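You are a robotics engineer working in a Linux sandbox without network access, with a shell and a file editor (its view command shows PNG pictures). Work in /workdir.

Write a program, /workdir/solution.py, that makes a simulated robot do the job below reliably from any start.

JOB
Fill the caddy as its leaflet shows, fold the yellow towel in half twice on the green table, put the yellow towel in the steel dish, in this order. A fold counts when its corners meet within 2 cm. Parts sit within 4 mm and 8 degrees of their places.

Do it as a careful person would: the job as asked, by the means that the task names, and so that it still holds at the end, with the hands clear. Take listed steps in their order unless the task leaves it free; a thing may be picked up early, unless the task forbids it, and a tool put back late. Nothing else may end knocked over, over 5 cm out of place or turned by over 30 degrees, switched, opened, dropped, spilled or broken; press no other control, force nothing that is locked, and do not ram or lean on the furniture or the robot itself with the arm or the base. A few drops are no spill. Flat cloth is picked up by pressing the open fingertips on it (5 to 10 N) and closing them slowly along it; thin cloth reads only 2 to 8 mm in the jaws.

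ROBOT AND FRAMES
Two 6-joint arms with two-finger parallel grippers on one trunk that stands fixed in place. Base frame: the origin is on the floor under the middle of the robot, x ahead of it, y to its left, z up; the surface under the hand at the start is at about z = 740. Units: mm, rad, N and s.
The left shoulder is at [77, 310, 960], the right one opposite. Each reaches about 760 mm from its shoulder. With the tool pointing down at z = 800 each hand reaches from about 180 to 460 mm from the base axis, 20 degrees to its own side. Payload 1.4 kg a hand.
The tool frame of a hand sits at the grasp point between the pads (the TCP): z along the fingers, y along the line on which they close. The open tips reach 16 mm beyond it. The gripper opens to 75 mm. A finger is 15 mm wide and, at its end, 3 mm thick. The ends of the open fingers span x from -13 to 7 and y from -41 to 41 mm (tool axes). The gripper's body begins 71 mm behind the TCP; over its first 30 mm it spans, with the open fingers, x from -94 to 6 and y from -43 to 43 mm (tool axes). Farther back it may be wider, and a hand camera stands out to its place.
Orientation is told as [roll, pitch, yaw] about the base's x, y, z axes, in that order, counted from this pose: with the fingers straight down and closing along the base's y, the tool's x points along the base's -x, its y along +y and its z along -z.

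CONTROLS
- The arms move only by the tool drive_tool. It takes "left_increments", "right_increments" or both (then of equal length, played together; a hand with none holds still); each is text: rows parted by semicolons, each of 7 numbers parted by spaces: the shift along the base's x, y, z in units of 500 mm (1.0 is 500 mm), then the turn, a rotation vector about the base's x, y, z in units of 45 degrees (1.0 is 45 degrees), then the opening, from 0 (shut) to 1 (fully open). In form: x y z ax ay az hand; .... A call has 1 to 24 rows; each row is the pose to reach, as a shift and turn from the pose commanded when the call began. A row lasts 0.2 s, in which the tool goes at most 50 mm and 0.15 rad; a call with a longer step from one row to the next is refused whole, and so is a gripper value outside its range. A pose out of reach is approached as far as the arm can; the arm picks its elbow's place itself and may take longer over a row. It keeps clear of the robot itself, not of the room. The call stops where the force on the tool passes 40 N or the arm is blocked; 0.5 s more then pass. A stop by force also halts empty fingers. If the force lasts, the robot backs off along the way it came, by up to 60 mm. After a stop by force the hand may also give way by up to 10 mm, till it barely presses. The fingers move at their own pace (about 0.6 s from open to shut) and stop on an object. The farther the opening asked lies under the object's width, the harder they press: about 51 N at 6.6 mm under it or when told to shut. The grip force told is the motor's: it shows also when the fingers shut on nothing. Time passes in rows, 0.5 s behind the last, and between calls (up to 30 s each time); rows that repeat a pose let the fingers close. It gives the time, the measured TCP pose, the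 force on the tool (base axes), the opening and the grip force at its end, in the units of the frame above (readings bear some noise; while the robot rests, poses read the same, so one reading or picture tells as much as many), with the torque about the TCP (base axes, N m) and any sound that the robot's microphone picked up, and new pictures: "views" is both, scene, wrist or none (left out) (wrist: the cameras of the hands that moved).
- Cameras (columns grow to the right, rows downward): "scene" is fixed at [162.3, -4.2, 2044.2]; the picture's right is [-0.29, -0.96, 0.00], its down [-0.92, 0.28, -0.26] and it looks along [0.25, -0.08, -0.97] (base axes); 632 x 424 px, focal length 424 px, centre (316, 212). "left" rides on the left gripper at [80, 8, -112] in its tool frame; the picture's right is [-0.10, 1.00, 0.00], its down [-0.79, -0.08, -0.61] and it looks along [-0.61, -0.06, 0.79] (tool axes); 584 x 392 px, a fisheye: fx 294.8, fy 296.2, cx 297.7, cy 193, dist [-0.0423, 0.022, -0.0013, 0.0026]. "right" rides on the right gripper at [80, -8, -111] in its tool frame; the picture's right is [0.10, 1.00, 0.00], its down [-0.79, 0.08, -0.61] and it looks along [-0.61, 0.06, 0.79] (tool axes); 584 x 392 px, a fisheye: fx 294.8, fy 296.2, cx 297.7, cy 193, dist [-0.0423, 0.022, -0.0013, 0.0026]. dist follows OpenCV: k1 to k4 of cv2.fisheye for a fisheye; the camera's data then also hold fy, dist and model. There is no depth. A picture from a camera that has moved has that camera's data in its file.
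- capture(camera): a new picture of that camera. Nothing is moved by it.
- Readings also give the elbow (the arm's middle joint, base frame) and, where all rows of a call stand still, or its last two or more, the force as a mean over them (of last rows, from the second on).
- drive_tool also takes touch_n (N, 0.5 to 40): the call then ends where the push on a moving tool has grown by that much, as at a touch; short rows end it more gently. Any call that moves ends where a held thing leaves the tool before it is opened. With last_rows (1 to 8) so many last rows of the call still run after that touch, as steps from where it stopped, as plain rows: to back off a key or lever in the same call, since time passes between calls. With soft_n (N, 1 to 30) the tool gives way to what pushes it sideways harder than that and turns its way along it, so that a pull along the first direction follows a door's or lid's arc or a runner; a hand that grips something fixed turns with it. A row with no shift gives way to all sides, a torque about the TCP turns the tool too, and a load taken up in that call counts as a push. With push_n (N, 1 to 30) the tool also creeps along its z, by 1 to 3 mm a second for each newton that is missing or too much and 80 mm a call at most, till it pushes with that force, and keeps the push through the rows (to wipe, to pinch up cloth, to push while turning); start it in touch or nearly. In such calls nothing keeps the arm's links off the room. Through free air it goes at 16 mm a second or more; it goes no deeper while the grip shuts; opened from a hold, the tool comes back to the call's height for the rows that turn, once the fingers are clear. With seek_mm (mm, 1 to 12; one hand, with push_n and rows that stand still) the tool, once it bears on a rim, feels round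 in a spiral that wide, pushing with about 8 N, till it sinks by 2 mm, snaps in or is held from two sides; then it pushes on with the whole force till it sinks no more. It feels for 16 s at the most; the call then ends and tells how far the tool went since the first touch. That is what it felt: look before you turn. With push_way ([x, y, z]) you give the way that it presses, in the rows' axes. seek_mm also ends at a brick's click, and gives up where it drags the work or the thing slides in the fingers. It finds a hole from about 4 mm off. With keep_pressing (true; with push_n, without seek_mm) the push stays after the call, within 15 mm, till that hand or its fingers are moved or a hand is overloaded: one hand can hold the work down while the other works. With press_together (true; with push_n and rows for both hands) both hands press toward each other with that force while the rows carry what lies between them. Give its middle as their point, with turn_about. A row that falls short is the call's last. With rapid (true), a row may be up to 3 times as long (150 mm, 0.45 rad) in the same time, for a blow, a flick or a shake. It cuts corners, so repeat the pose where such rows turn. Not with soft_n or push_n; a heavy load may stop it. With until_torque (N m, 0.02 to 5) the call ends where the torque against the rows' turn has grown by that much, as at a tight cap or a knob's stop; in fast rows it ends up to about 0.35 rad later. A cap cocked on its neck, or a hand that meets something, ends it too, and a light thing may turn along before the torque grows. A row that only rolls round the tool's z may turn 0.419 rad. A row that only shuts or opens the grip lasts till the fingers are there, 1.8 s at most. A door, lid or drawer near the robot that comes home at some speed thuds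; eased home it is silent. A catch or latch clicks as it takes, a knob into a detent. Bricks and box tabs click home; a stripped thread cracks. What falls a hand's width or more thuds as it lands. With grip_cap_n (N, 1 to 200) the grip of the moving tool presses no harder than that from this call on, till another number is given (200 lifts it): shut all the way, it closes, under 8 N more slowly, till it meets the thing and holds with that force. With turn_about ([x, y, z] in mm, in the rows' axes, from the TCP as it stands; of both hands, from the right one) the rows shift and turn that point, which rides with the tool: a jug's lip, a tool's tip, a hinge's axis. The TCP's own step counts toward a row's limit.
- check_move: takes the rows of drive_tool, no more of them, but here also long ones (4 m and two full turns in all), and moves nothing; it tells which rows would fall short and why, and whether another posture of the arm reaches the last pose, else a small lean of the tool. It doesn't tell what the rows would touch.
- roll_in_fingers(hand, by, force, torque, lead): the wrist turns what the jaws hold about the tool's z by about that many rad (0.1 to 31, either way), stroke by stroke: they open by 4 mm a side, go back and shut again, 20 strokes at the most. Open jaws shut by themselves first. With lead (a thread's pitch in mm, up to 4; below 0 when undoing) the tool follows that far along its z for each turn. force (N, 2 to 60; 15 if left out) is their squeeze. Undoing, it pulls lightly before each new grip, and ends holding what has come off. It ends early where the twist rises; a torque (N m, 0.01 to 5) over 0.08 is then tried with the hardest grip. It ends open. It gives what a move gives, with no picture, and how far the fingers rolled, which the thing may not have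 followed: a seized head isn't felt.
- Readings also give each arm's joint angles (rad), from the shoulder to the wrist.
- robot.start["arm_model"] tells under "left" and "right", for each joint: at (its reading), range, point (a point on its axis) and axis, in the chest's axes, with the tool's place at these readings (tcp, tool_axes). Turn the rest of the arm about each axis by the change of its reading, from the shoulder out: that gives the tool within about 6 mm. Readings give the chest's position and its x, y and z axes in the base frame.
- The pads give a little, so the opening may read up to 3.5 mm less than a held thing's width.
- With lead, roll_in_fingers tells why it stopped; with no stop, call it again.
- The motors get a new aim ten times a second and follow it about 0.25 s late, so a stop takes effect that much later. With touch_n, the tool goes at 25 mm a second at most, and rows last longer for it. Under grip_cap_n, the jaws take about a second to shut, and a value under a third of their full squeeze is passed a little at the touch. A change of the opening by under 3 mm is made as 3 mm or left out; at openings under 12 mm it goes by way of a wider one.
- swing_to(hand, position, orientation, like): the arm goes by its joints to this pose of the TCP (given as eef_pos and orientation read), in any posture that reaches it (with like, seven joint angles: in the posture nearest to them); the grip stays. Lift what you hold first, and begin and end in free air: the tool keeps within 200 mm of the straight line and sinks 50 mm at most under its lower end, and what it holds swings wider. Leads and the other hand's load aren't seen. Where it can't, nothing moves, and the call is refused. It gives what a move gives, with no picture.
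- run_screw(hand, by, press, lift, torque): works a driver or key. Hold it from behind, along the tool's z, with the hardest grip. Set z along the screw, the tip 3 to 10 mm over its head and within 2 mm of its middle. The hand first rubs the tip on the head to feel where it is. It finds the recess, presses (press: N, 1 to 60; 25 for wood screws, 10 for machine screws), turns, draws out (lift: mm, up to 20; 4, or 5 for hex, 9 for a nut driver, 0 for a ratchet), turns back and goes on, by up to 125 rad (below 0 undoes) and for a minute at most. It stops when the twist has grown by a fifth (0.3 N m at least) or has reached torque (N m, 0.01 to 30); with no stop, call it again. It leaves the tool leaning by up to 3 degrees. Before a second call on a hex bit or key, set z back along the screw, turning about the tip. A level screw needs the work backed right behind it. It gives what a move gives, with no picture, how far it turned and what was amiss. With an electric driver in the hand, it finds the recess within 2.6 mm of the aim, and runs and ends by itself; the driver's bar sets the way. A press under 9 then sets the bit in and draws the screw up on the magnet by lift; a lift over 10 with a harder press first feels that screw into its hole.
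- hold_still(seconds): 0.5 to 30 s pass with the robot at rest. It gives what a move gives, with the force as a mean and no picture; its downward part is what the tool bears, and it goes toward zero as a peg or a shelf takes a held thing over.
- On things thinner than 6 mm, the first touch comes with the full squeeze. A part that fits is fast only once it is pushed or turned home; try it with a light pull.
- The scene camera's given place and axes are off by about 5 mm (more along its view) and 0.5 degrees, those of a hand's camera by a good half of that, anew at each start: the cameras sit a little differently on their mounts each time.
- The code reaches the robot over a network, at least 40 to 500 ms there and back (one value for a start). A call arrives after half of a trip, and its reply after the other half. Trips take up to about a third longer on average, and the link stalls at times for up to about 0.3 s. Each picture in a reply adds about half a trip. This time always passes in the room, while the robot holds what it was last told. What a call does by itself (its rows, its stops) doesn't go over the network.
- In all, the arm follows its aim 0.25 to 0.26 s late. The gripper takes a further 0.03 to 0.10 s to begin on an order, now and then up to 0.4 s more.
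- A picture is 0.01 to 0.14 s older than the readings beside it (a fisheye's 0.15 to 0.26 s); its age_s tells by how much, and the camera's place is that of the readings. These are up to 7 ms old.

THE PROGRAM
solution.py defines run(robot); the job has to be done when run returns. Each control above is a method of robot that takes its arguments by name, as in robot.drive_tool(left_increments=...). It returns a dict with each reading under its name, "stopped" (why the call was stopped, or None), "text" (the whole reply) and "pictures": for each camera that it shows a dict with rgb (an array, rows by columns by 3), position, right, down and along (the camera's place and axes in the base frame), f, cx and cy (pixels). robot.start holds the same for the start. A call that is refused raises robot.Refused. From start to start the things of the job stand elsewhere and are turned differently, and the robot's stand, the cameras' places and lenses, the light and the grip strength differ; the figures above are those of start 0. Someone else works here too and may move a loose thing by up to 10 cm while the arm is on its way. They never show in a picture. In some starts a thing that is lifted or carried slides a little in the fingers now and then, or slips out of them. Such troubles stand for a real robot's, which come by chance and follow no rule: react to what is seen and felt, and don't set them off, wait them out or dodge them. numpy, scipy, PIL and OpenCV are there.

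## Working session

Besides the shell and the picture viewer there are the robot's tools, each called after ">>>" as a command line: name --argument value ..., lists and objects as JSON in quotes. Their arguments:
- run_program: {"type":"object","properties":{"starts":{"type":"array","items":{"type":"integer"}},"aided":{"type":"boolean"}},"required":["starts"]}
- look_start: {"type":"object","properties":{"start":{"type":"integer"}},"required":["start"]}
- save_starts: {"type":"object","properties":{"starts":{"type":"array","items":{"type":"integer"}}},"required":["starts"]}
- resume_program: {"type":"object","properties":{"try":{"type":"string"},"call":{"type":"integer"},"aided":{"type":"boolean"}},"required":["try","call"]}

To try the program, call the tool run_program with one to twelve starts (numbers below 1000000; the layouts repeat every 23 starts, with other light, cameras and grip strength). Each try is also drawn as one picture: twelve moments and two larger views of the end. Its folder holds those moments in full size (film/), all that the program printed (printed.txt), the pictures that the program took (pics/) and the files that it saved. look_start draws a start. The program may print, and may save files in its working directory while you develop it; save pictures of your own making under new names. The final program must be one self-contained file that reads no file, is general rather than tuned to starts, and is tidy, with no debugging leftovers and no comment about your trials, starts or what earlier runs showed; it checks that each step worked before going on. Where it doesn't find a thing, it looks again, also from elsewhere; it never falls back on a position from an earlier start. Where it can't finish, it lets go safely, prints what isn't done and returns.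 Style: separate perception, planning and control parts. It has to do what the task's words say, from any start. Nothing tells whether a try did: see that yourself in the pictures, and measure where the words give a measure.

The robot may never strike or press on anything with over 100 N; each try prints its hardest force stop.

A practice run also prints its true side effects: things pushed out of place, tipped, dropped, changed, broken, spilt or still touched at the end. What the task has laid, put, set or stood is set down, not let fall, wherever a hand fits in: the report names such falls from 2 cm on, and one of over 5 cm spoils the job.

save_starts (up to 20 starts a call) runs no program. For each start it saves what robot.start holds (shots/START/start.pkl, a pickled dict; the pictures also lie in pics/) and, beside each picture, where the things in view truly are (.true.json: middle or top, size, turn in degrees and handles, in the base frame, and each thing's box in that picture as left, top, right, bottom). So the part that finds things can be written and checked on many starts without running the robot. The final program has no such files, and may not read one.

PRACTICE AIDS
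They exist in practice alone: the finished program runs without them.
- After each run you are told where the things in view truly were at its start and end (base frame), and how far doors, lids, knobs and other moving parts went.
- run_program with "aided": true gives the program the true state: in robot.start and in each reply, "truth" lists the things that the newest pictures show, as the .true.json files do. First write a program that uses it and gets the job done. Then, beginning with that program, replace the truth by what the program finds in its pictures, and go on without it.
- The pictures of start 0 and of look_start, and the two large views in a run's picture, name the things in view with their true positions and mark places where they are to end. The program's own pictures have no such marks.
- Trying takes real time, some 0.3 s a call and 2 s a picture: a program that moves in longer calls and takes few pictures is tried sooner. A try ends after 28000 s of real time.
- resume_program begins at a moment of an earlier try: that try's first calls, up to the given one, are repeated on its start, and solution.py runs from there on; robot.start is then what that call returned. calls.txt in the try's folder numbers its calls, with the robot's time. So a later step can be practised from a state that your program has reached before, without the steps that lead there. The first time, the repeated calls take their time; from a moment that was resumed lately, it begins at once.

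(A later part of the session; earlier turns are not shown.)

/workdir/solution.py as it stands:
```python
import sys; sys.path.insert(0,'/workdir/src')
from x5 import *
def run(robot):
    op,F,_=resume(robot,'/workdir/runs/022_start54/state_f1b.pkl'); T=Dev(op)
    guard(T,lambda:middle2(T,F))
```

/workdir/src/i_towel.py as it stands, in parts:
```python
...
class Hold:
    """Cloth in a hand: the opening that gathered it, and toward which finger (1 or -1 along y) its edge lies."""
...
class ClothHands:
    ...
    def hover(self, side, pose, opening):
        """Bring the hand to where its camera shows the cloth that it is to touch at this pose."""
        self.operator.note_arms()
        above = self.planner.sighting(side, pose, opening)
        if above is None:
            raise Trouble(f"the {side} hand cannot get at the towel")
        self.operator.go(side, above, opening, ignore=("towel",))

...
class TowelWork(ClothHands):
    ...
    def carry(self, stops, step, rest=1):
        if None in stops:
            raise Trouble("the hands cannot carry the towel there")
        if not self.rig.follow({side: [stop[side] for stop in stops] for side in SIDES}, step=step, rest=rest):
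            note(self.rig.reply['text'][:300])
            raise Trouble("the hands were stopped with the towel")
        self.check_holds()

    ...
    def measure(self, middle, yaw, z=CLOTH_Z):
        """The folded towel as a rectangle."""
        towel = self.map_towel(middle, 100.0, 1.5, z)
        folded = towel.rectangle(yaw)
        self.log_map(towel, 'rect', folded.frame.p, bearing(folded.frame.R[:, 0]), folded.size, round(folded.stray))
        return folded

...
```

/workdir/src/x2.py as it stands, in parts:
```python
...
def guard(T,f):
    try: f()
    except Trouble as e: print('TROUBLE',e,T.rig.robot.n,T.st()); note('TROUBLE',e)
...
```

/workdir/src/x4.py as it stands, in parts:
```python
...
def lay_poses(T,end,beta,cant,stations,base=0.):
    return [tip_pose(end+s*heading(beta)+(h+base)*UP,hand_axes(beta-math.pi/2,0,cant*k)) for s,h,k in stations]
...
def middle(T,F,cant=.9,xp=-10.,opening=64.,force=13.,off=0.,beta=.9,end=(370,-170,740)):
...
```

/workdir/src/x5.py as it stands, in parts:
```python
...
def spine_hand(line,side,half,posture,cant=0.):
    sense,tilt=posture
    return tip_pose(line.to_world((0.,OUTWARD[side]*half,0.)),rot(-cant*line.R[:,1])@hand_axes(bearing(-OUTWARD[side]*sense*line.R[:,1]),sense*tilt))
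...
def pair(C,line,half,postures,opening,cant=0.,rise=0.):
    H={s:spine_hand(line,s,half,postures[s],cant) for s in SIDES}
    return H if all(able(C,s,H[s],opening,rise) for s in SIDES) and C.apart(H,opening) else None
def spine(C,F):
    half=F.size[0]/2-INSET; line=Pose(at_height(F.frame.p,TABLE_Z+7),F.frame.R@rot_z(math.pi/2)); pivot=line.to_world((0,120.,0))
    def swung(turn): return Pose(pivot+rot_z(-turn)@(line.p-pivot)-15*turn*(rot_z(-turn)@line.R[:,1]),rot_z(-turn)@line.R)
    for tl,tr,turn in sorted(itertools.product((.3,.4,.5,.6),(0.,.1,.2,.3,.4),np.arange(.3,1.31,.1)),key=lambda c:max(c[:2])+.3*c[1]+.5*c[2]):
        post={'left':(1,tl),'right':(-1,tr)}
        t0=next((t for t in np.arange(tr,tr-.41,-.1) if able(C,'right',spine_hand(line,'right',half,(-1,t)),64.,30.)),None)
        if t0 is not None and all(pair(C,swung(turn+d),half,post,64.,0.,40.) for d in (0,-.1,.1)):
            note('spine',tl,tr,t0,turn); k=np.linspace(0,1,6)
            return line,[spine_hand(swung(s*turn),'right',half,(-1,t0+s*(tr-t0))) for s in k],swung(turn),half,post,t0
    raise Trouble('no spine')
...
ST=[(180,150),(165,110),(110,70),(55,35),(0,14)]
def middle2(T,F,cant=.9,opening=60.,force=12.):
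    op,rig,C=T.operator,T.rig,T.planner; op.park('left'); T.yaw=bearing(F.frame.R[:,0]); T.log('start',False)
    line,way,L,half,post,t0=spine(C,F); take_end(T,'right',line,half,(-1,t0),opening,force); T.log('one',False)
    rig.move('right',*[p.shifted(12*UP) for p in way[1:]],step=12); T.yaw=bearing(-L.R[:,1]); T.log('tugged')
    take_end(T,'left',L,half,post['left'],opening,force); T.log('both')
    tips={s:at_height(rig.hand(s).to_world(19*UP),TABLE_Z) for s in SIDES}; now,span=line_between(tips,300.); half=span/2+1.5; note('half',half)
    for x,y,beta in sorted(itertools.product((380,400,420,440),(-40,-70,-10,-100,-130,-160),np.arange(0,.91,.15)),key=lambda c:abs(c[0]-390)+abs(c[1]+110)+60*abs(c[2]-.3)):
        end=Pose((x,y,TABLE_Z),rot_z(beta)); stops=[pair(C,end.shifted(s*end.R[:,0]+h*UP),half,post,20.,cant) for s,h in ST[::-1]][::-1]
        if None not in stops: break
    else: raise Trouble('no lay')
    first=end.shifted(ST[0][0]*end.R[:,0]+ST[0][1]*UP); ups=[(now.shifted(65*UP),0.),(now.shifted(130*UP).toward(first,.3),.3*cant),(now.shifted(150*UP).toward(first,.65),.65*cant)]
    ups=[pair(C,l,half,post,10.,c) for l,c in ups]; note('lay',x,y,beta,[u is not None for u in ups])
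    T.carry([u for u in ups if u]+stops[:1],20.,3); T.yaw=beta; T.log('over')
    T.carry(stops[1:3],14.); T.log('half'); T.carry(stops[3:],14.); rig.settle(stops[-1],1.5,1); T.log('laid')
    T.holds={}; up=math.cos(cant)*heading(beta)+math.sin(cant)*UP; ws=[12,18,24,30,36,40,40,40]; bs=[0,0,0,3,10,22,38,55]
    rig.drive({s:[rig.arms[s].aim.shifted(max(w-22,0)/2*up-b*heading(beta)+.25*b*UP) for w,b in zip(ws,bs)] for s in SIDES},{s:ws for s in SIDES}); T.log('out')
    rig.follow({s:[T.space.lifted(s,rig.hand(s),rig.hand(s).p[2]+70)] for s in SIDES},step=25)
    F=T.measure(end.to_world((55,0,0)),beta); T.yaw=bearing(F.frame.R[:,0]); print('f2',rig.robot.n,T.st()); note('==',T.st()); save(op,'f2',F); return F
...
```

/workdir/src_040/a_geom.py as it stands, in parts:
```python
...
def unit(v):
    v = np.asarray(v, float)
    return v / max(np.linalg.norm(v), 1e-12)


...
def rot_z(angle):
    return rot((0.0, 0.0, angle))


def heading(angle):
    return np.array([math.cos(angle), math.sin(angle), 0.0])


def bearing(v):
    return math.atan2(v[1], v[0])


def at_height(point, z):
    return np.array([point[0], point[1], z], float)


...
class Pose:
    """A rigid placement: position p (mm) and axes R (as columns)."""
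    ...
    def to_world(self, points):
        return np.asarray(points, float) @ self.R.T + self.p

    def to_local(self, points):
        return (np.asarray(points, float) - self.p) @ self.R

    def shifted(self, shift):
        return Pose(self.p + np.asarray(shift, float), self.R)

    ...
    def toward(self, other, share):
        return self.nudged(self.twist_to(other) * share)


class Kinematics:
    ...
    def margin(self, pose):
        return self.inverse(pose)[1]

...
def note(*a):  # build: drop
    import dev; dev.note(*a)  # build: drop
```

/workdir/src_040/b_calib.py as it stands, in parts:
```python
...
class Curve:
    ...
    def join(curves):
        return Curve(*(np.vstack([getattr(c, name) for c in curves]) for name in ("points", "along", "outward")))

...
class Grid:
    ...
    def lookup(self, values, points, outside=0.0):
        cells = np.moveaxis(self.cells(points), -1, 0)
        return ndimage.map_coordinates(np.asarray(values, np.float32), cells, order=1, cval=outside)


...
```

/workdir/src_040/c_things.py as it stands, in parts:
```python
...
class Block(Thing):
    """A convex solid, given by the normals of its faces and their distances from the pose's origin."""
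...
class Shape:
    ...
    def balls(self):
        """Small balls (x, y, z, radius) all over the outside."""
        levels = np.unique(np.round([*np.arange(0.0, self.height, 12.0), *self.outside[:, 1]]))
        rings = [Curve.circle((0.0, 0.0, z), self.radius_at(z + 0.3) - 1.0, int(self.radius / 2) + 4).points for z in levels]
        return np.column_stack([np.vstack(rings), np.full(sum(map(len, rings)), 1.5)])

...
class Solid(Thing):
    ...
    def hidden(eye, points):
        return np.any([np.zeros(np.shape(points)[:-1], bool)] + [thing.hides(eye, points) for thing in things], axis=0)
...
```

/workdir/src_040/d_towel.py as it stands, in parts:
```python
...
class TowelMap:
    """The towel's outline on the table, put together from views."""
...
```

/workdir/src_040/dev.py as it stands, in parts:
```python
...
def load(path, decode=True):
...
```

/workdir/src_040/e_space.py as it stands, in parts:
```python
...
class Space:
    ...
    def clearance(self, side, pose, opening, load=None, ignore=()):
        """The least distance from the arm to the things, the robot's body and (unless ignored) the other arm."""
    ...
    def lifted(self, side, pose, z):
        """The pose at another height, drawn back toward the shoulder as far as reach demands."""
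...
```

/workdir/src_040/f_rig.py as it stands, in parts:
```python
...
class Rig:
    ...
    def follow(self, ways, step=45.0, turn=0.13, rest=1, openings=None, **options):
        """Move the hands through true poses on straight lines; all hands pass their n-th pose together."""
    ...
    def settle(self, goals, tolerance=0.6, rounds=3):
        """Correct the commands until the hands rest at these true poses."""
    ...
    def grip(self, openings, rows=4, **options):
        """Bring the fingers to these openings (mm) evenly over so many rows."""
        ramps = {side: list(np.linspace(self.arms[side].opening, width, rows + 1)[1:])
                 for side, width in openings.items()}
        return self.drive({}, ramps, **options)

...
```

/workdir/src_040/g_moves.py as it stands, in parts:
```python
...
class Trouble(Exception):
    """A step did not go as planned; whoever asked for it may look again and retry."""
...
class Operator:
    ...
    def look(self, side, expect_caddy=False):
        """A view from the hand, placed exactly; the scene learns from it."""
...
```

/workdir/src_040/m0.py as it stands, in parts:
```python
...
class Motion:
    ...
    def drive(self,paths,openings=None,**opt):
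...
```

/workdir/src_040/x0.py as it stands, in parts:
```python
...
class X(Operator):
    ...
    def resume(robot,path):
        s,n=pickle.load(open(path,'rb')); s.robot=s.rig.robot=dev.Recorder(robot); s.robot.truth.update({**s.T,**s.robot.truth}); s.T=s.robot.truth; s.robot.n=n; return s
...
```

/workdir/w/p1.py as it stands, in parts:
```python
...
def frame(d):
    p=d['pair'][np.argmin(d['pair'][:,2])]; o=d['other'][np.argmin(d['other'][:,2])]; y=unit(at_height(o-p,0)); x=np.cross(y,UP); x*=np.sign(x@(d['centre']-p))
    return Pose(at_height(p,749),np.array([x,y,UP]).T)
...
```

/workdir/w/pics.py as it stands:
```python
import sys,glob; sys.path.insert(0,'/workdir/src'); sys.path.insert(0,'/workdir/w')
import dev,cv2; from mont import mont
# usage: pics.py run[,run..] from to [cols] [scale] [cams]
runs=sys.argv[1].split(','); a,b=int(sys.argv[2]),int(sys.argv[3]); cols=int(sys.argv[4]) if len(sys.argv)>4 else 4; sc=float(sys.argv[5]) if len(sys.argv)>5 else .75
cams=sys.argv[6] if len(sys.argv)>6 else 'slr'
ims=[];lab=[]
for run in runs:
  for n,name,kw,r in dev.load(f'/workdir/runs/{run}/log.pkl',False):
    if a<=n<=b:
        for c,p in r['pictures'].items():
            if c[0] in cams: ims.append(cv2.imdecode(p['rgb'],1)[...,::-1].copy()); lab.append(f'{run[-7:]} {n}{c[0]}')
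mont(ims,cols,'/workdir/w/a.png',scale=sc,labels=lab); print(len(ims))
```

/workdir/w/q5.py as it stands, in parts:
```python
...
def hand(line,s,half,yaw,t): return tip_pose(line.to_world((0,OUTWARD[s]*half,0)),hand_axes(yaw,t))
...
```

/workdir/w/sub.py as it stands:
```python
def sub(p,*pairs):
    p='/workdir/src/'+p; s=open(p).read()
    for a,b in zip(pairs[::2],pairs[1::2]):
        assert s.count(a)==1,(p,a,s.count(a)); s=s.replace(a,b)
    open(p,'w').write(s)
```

View /workdir/w/a.png

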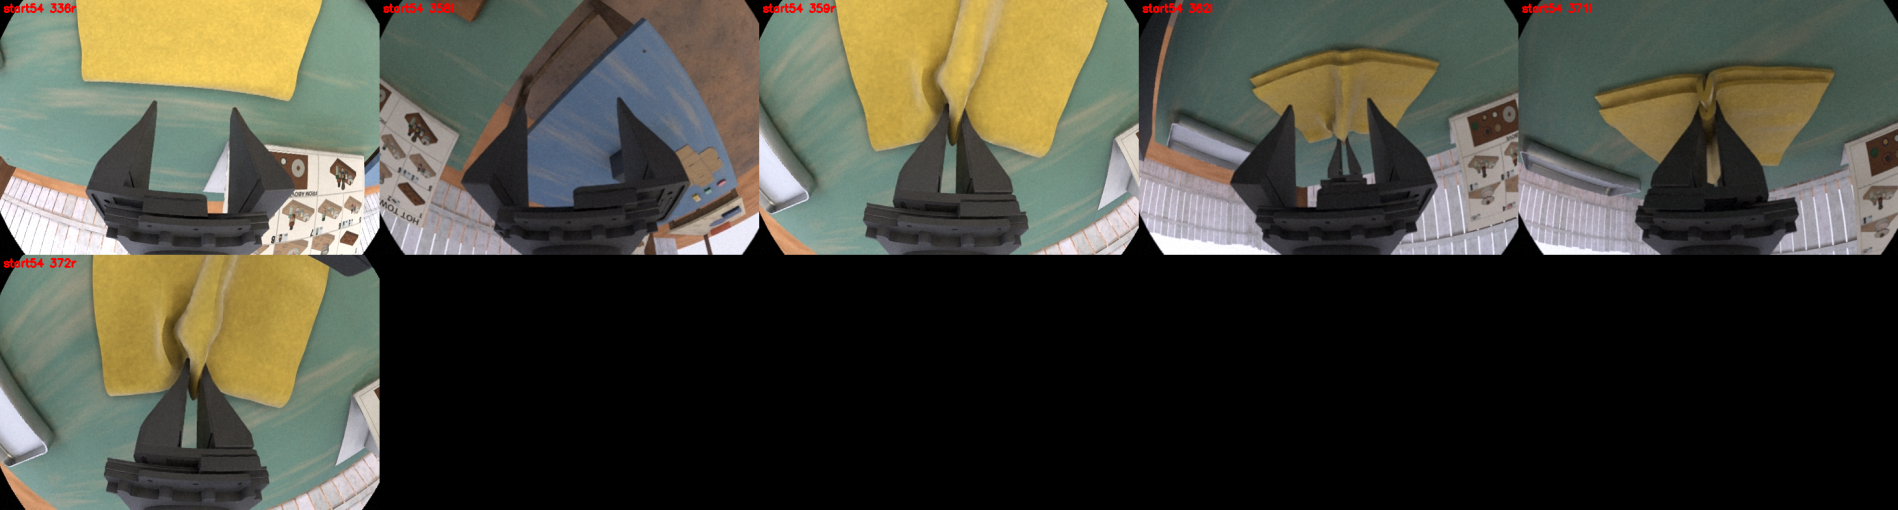

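```bash
cd /workdir; cat >> src/x5.py <<'E'
def wedge(op):
    pose=op.scene.things['leaflet'].pose; slope=unit((LEAFLET_HEIGHT,0.,LEAFLET_HALF[0]))
    op.scene.things['leaflet']=Block(pose,[slope,slope*(-1,1,1),(0,1,0),(0,-1,0),UP],[LEAFLET_HALF[0]*slope[0]]*2+[LEAFLET_HALF[1]]*2+[LEAFLET_HEIGHT])
E
cd /tmp/rp; python - <<'E'
import sys,time; sys.path.insert(0,'/workdir/src')
from x5 import *
op,n,tr,F,_=pickle.load(open('/workdir/runs/022_start54/state_f1b.pkl','rb')); T=Dev(op); C=T.planner
line,way,L,half,post,t0=spine(C,F); wedge(op); S=C.space
for half in (74,69):
  for beta in (0,.3,.6):
    print(half,round(beta,1),[''.join('x' if all(pair(C,Pose((x,y,TABLE_Z),rot_z(beta)).shifted(s*heading(beta)+h*UP),half,post,20.,.9) for s,h in ST[::-1]) else '.' for y in range(-220,51,30)) for x in (350,380,410,440,470)])
  for s,h in ST:
    l=Pose((400,-100,TABLE_Z),rot_z(.3)).shifted(s*heading(.3)+h*UP); H={k:spine_hand(l,k,half,post[k],.9) for k in SIDES}; print(round(S.gap(*(S.balls(k,H[k],20) for k in SIDES))),[round(S.clearance(k,H[k],20,ignore=('towel','arm'))) for k in SIDES],[round(S.kinematics[k].margin(H[k]),2) for k in SIDES])
E
```

```text
74 0 ['..........', '.....x....', '..xxxxx...', '..xxxxx...', '...xx.xx..']
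74 0.3 ['..........', '..xxxx....', '..xxxx....', '..xxxxxx..', '..xxxxxx..']
74 0.6 ['..........', '..........', '..xxxxx...', '..xxxxxx..', '..xxxxx...']
22 [102, 100] [1.1, 0.58]
22 [102, 105] [1.1, 0.59]
22 [82, 73] [1.01, 0.6]
22 [47, 38] [0.92, 0.62]
22 [18, 17] [0.83, 0.41]
69 0 ['..........', '..........', '..........', '..........', '..........']
69 0.3 ['..........', '..........', '..........', '..........', '..........']
69 0.6 ['..........', '..........', '..........', '..........', '..........']
15 [100, 100] [1.1, 0.58]
15 [100, 105] [1.1, 0.58]
15 [82, 73] [1.01, 0.59]
15 [47, 38] [0.92, 0.61]
15 [20, 17] [0.82, 0.41]
```

```bash
cd /workdir; PYTHONPATH=w python - <<'E'
from sub import sub
sub('src/x5.py',"all(pair(C,swung(turn+d),half,post,64.,0.,40.) for d in (0,-.1,.1))","all(pair(C,swung(turn+d),half-7,post,64.,0.,40.) for d in (0,-.1,.1))","half=span/2+1.5","half=min(span/2+3,half)","opening=60.,force=12.","opening=64.,force=14.")
sub('solution.py',"T=Dev(op)","T=Dev(op); wedge(op)")
E
```

```text
Traceback (most recent call last):
  File "<stdin>", line 2, in <module>
  File "/workdir/w/sub.py", line 2, in sub
    p='/workdir/src/'+p; s=open(p).read()
                           ~~~~^^^
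FileNotFoundError: [Errno 2] No such file or directory: '/workdir/src/src/x5.py'
```

>>> resume_program --try "022_start54" --call 333 --aided true

```text
start 54: the program ran to its end; ended at 656 s after 48 calls; force stops 0; side effects: none; picture: runs/048_start54/film.png
truly, at the start (base frame, mm): wooden caddy middle [250.0, 231.0, 752.0], turned -95.0 degrees; lather bowl middle [384.0, 204.0, 761.0], turned -94.0 degrees; lather brush middle [252.0, 383.0, 785.0], turned -72.0 degrees; wax stick middle [560.0, 437.0, 768.0], turned -12.0 degrees; aftershave flask middle [431.0, 91.0, 785.0], turned -108.0 degrees; talc shaker middle [447.0, 218.0, 777.0], turned -97.0 degrees; beard oil middle [537.0, 152.0, 772.0], turned -37.0 degrees; soap cake middle [513.0, 29.0, 753.0], turned 155.0 degrees; bowl lid middle [487.0, 307.0, 753.0], turned 87.0 degrees; yellow towel middle [402.0, -67.0, 758.0], its own corners [[403.0, 20.0, 743.0], [307.0, -121.0, 749.0], [417.0, -231.0, 743.0], [489.0, -41.0, 743.0]], 35% lying open; green table top [510.0, -100.0, 740.0], turned -90.0 degrees; steel dish top [345.0, -485.0, 744.0], turned -90.0 degrees; caddy leaflet middle [725.0, 228.0, 873.0], turned -95.0 degrees; steel dish middle [345.0, -485.0, 755.0], turned -90.0 degrees
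truly, at the end (base frame, mm): wooden caddy middle [280.0, 257.0, 752.0], turned -90.0 degrees; lather bowl middle [267.0, 324.0, 768.0], turned -72.0 degrees; lather brush middle [301.0, 261.0, 792.0], turned -166.0 degrees; wax stick middle [251.0, 262.0, 775.0], turned -70.0 degrees; aftershave flask middle [299.0, 214.0, 792.0], turned -115.0 degrees; talc shaker middle [265.0, 170.0, 784.0], turned -118.0 degrees; beard oil middle [247.0, 217.0, 779.0], turned -90.0 degrees; bowl lid middle [268.0, 323.0, 796.0], turned 91.0 degrees; yellow towel middle [437.0, -81.0, 756.0], its own corners [[484.0, 32.0, 747.0], [448.0, 23.0, 761.0], [475.0, 3.0, 743.0], [478.0, 30.0, 743.0]], 27% lying open; green table top [510.0, -100.0, 740.0], turned -90.0 degrees; steel dish top [345.0, -485.0, 744.0], turned -90.0 degrees; label feeder middle [391.0, 880.0, 777.0], turned -90.0 degrees
f2 381 four 3201[478,30,743] [-12,-24,0] [6,0,4] [-31,4,18] max 37
```

```bash
cd /workdir; cut -c1-200 runs/048_start54/dbg.txt; python w/pics.py 048_start54 355 470 5 0.65 lr
```

```text
333 start pairs [317,89,743][6,-3,7] [312,-184,743][15,-5,6] OLD tips
333 spine 0.4 0.2 -0.1 0.6
336 end right [-0.9  3.2  0. ] -0.0 wide 287.26
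342 pinch right 60.0 12.0 tilt 5.7 width 6.9
342 one pairs [331,91,743][6,-5,7] [324,-185,743][19,-3,6]  tips [481. -60. 759.]
346 tugged pairs [428,48,743][8,-4,7] [266,-174,743][20,-2,6]  tips [ 457. -168.  758.]
349 end left [ 8.7 15.1  0. ] -0.02 wide 276.23
355 pinch left 60.0 12.0 tilt 22.8 width 7.7
358 both pairs [404,36,743][5,-14,7] [266,-144,743][18,-7,6]  tips [ 456. -168.  758.] [348. -75. 763.]
358 half 72.59
358 lay 380 -100 0.3 [True, True, True]
362 over four 2301[525,30,765] [9,26,5] [25,27,7] [58,16,54] max 61  tips [ 571. -117.  885.] [528.  19. 890.]
366 half four 3201[535,59,743] [-12,-24,0] [22,1,3] [-4,-2,33] max 42  tips [ 504. -137.  805.] [464.   0. 813.]
371 laid four 3201[476,30,743] [-10,-25,0] [6,-1,4] [-32,2,18] max 38  tips [ 400. -168.  755.] [358. -32. 757.]
375 out four 3201[478,30,743] [-11,-25,0] [6,0,4] [-31,2,18] max 37  tips
381 rect four 3201[478,30,743] [-11,-25,0] [6,0,4] [-31,2,18] max 37 [437.  -82.3 743. ] 0.35 [159.3 196.3] 7
381 == four 3201[478,30,743] [-12,-24,0] [6,0,4] [-31,4,18] max 37
381 saved f2
11
```

View /workdir/w/a.png

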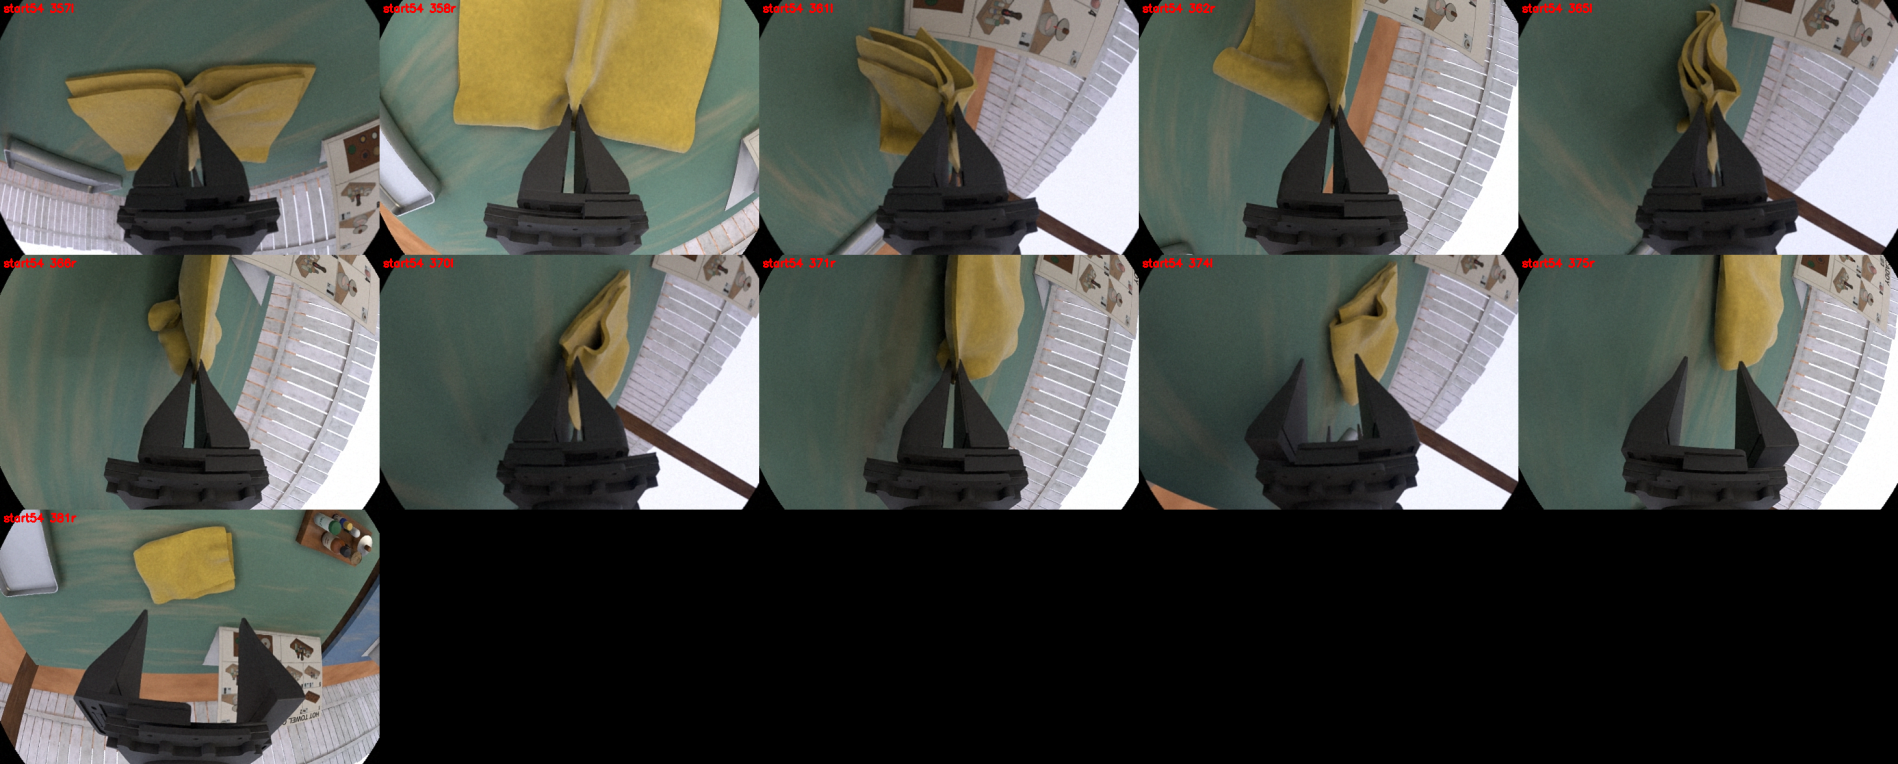

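```bash
cd /workdir
cat > src/x6.py <<'E'
"""dev-only: two-hand re-lay by the crease"""
from x5 import *
def edge_at(T,side,frame,reach=30.):
    """the outline near this frame (x inward), in the arm's terms"""
    view=T.operator.look(side); M=TowelMap(frame.p,130.,1.,CLOTH_Z+9); M.add(view,T.scene.hidden('towel'))
    edge=M.outline[M.grid.lookup(ndimage.minimum_filter(M.quality,5),M.outline)>.05]; x,y,_=frame.to_local(edge).T; m=(abs(y)<15)&(abs(x)<reach)
    d=np.median(x[m]) if m.sum()>4 else 0.; note('edge',side,d,m.sum(),(view.slack@frame).p-frame.p); return view.slack@frame.shifted(d*frame.R[:,0])
def lay2(T,half,post,end,cants,ST=ST):
    C,rig=T.planner,T.rig; beta=bearing(end.R[:,0])
    stops=[pair(C,end.shifted(s*end.R[:,0]+h*UP),half,post,20.,c) for (s,h),c in zip(ST,cants)]; note([s is not None for s in stops])
    now={s:rig.hand(s) for s in SIDES}; mid={s:now[s].toward(stops[0][s],.45) for s in SIDES}; mid={s:Pose(at_height(p.p,now[s].p[2]+85),p.R) for s,p in mid.items()}
    T.carry([mid,stops[0]],20.,3); T.yaw=beta; T.log('over')
    T.carry(stops[1:],14.); rig.settle(stops[-1],1.5,1); T.log('laid'); cant=cants[-1]
    T.holds={}; up=math.cos(cant)*heading(beta)+math.sin(cant)*UP; ws=[12,18,24,30,36,40,40,40]; bs=[0,0,0,3,10,22,38,55]
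    rig.drive({s:[rig.arms[s].aim.shifted(max(w-22,0)/2*up-b*heading(beta)+.25*b*UP) for w,b in zip(ws,bs)] for s in SIDES},{s:ws for s in SIDES})
    rig.follow({s:[T.space.lifted(s,rig.hand(s),rig.hand(s).p[2]+70)] for s in SIDES},step=25)
    F=T.measure(end.to_world((55,0,0)),beta); T.yaw=bearing(F.frame.R[:,0]); print('relay',rig.robot.n,T.st()); note('==',T.st()); return F
def relay2(T,F,cants,w=52.,c=.6,end=(400,-80,.15)):
    op,rig,C=T.operator,T.rig,T.planner; half=F.size[1]/2-24; line=Pose(at_height(F.frame.to_world((-F.size[0]/2,0,0)),TABLE_Z),F.frame.R); T.yaw=bearing(line.R[:,0])
    first=np.array([w/2*math.cos(c),0,3+(w/2+2.5)*math.sin(c)]); last=np.array([w*math.cos(c)-4,0,8.])
    for t in (.3,.35,.4,.45,.5):
        post={s:(1,t) for s in SIDES}; H=pair(C,line.shifted(line.R@first),half-4,post,w,c)
        if H: break
    else: raise Trouble('no crease hands')
    poses={}
    for s in SIDES[::-1]:
        pose=spine_hand(line.shifted(line.R@first),s,half,post[s],c); T.hover(s,pose,w); at=line.shifted(OUTWARD[s]*half*line.R[:,1])
        poses[s]=pose.shifted(edge_at(T,s,at).p-at.p)
    rig.follow({s:[p.shifted(8*UP-8*line.R[:,0]),p] for s,p in poses.items()},step=20); rig.settle(poses,1.,2)
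    sh=np.linspace(0,1,9)[1:]
    if not rig.drive({s:[rig.arms[s].aim.shifted(k*line.R@(last-first)) for k in sh] for s in SIDES},{s:list(w*(1-sh)) for s in SIDES}): note('cut',rig.reply['stopped']); rig.grip({s:0 for s in SIDES},2)
    T.holds={s:Hold(w,0) for s in SIDES}; note('widths',t,[rig.arms[s].width for s in SIDES]); T.log('shut')
    return lay2(T,half+2,post,Pose((*end[:2],TABLE_Z),rot_z(end[2])),cants)
E
cat > solution.py <<'E'
import sys; sys.path.insert(0,'/workdir/src')
from x6 import *
def run(robot):
    op,F,_=resume(robot,'/workdir/runs/022_start54/state_f1b.pkl'); T=Dev(op); wedge(op)
    def f(F=F):
        F=middle(T,F,xp=0.,beta=.2,end=(400,-80,740)); T.yaw=bearing(F.frame.R[:,0]); note('==',T.st())
        for cants in ((.1,.1,.2,.5,.9),(.9,)*5): F=relay2(T,F,cants)
    guard(T,f)
E
cd /tmp/rp; python - <<'E'
import sys,time; sys.path.insert(0,'/workdir/src')
from x6 import *
op,n,tr,F,_=pickle.load(open('/workdir/runs/022_start54/state_f1b.pkl','rb')); T=Dev(op); C=T.planner; wedge(op); S=C.space
print([round(S.kinematics['right'].margin(p),2) for p in lay_poses(T,np.array((400,-80,740.)),.2,.9,[(180,150,1),(165,110,1),(110,70,1),(55,35,1),(0,14,1)])])
for t in (.3,.4):
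 post={s:(1,t) for s in SIDES}
 for cants in ((.1,.1,.2,.5,.9),(.3,.3,.4,.6,.9),(.5,.5,.5,.6,.9),(.9,)*5):
  for beta in (0,.2):
    print(t,cants[0],round(beta,1),[''.join('x' if all(pair(C,Pose((x,y,TABLE_Z),rot_z(beta)).shifted(s*heading(beta)+h*UP),76,post,20.,c) for (s,h),c in zip(ST,cants)) else '.' for y in range(-160,51,30)) for x in (320,350,380,410,440)])
 for beta in (0,.2,.4): print('grip',t,beta,[''.join('x' if pair(C,Pose((x+21,y,TABLE_Z+19),rot_z(beta)),72,post,52.,.6) else '.' for y in range(-160,51,30)) for x in (320,350,380,410,440)])
E
```

```text
[0.33, 0.33, 0.3, 0.27, 0.22]
0.3 0.1 0 ['........', '........', '........', '........', '........']
0.3 0.1 0.2 ['........', '........', '........', '........', '........']
0.3 0.3 0 ['........', '........', '........', '........', '........']
0.3 0.3 0.2 ['........', '........', '........', '........', '........']
0.3 0.5 0 ['........', '........', '........', '........', '........']
0.3 0.5 0.2 ['........', '........', '........', '........', '........']
0.3 0.9 0 ['........', '........', '........', '........', '........']
0.3 0.9 0.2 ['........', '........', '........', '........', '........']
grip 0.3 0 ['........', '........', '........', '........', '........']
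grip 0.3 0.2 ['........', '........', '........', '........', '........']
grip 0.3 0.4 ['........', '........', '........', '........', '........']
0.4 0.1 0 ['........', '........', '........', '........', '........']
0.4 0.1 0.2 ['........', '........', '........', '........', '........']
0.4 0.3 0 ['........', '........', '........', '........', '........']
0.4 0.3 0.2 ['........', '........', '.xxx....', '........', '........']
0.4 0.5 0 ['........', '........', '...x....', '..xxxx..', '....xxxx']
0.4 0.5 0.2 ['........', '........', 'xxxx....', '.xxxx...', '..xxxx..']
0.4 0.9 0 ['........', '........', '...x....', 'xxxxxx..', 'xxxxxxxx']
0.4 0.9 0.2 ['........', '........', 'xxxx....', 'xxxxx...', 'xxxxxx..']
grip 0.4 0 ['.xxxx...', 'xxxxx...', 'xxxxxxxx', 'xxxxxxxx', 'xxxxxxxx']
grip 0.4 0.2 ['xxxx..x.', 'xxxx....', 'xxxxx...', 'xxxxxxxx', 'xxxxxxxx']
grip 0.4 0.4 ['xxxxxxxx', 'xxxxx..x', 'xxxxx...', 'xxxxxx..', 'xxxxxxxx']
```

```bash
cd /workdir; sed -i 's/((.1,.1,.2,.5,.9),(.9,)\*5): F=relay2(T,F,cants)/((.5,.5,.5,.6,.9),(.9,)*5): F=relay2(T,F,cants,end=(400,-80,.2))/' solution.py; sed -i 's/for t in (.3,.35,.4,.45,.5)/for t in (.4,.45,.5)/' src/x6.py
```

```text
(no output)
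```

>>> resume_program --try "022_start54" --call 333 --aided true

```text
start 54: the program ran to its end; ended at 729 s after 96 calls; force stops 0; side effects: none; picture: runs/049_start54/film.png
truly, at the start (base frame, mm): wooden caddy middle [250.0, 231.0, 752.0], turned -95.0 degrees; lather bowl middle [384.0, 204.0, 761.0], turned -94.0 degrees; lather brush middle [252.0, 383.0, 785.0], turned -72.0 degrees; wax stick middle [560.0, 437.0, 768.0], turned -12.0 degrees; aftershave flask middle [431.0, 91.0, 785.0], turned -108.0 degrees; talc shaker middle [447.0, 218.0, 777.0], turned -97.0 degrees; beard oil middle [537.0, 152.0, 772.0], turned -37.0 degrees; soap cake middle [513.0, 29.0, 753.0], turned 155.0 degrees; bowl lid middle [487.0, 307.0, 753.0], turned 87.0 degrees; yellow towel middle [402.0, -67.0, 758.0], its own corners [[403.0, 20.0, 743.0], [307.0, -121.0, 749.0], [417.0, -231.0, 743.0], [489.0, -41.0, 743.0]], 35% lying open; green table top [510.0, -100.0, 740.0], turned -90.0 degrees; steel dish top [345.0, -485.0, 744.0], turned -90.0 degrees; caddy leaflet middle [725.0, 228.0, 873.0], turned -95.0 degrees; steel dish middle [345.0, -485.0, 755.0], turned -90.0 degrees
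truly, at the end (base frame, mm): wooden caddy middle [280.0, 257.0, 752.0], turned -90.0 degrees; lather bowl middle [267.0, 324.0, 768.0], turned -72.0 degrees; lather brush middle [301.0, 261.0, 792.0], turned -166.0 degrees; wax stick middle [251.0, 262.0, 775.0], turned -70.0 degrees; aftershave flask middle [299.0, 214.0, 792.0], turned -115.0 degrees; talc shaker middle [265.0, 170.0, 784.0], turned -118.0 degrees; beard oil middle [247.0, 217.0, 779.0], turned -90.0 degrees; bowl lid middle [268.0, 323.0, 796.0], turned 91.0 degrees; yellow towel middle [457.0, -63.0, 753.0], its own corners [[509.0, 39.0, 748.0], [480.0, 32.0, 762.0], [487.0, 42.0, 743.0], [500.0, 55.0, 743.0]], 27% lying open; green table top [510.0, -100.0, 740.0], turned -90.0 degrees; steel dish top [345.0, -485.0, 744.0], turned -90.0 degrees; label feeder middle [391.0, 880.0, 777.0], turned -90.0 degrees
f2 371 four 3021[487,2,742] [26,20,1] [0,-2,4] [33,-7,32] max 34
relay 400 four 3201[508,43,743] [-17,-7,0] [5,-9,3] [-15,-16,21] max 22
relay 429 four 3201[500,55,743] [-16,-10,0] [5,-18,5] [-25,-18,19] max 30
```

```bash
cd /workdir; cut -c1-200 runs/049_start54/dbg.txt; python w/pics.py 049_start54 366 470 6 0.55 lr
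```

```text
333 start pairs [317,89,743][6,-3,7] [312,-184,743][15,-5,6] OLD tips
342 pinch right 64.0 13.0 tilt 0.03 width 7.4
345 pinched pairs [323,71,743][11,-6,8] [314,-167,743][16,-5,6]  tips [408. -55. 760.]
345 reach [True, True, True, True, True]
349 lifted four 3012[330,-64,750] [-4,24,4] [12,43,17] [0,-8,19] max 52  tips [408. -56. 884.]
354 over four 0321[531,7,743] [-17,-23,0] [-16,-28,4] [53,-4,15] max 74  tips [570. -45. 876.]
358 half four 0321[535,14,742] [-21,-26,1] [-20,-29,6] [71,-1,7] max 95  tips [505. -60. 803.]
363 laid four 3021[487,2,742] [26,20,1] [0,-2,4] [33,-7,32] max 34  tips [401. -79. 755.]
367 out four 3021[487,2,742] [26,20,1] [0,-2,4] [33,-7,32] max 34  tips
371 rect four 3021[487,2,742] [26,20,1] [0,-2,4] [33,-7,32] max 34 [459.  -69.8 743. ] 0.1 [150.9 198.6] 9
371 saved f2
371 == four 3021[487,2,742] [23,23,1] [0,-2,4] [34,-3,32] max 34
374 edge right 1.94 16 [-0.1  0.1  0.1]
377 edge left -1.03 17 [-0.5  0.2 -0.4]
381 widths 0.4 [8.6, 6.7]
384 shut four 3021[496,9,742] [20,16,1] [0,-3,5] [31,-4,35] max 31  tips [416.  -2. 754.] [ 435. -147.  755.]
384 [True, True, True, True, True]
388 over four 0321[587,58,776] [-40,3,4] [-39,-3,9] [19,-10,29] max 61  tips [559.  30. 893.] [ 591. -118.  893.]
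393 laid four 3201[507,42,743] [-16,-6,0] [5,-9,3] [-15,-16,20] max 22  tips [384.  -6. 756.] [ 416. -155.  756.]
400 rect four 3201[508,43,743] [-17,-7,0] [5,-9,3] [-15,-16,21] max 22 [457.  -72.3 743. ] 0.2 [155.1 205.1] 8
400 == four 3201[508,43,743] [-17,-7,0] [5,-9,3] [-15,-16,21] max 22
403 edge right 6.82 15 [-0.   0.1  0.2]
406 edge left -1.08 17 [-0.3  0.2 -0.3]
410 widths 0.4 [8.6, 6.2]
413 shut four 3201[510,49,743] [-16,-8,0] [4,-8,5] [-18,-15,20] max 23  tips [407.  -9. 758.] [ 446. -154.  757.]
413 [True, True, True, True, True]
417 over four 2031[547,56,767] [45,-8,12] [7,6,13] [57,-9,51] max 58  tips [557.  32. 890.] [ 587. -121.  887.]
422 laid four 3201[498,55,743] [-16,-10,0] [5,-17,5] [-25,-18,19] max 31  tips [385.  -4. 759.] [ 416. -158.  757.]
429 rect four 3201[500,55,743] [-15,-10,0] [6,-17,5] [-24,-19,19] max 30 [456.  -67.5 743. ] 0.22 [152.2 210.7] 7
429 == four 3201[500,55,743] [-16,-10,0] [5,-18,5] [-25,-18,19] max 30
21
```

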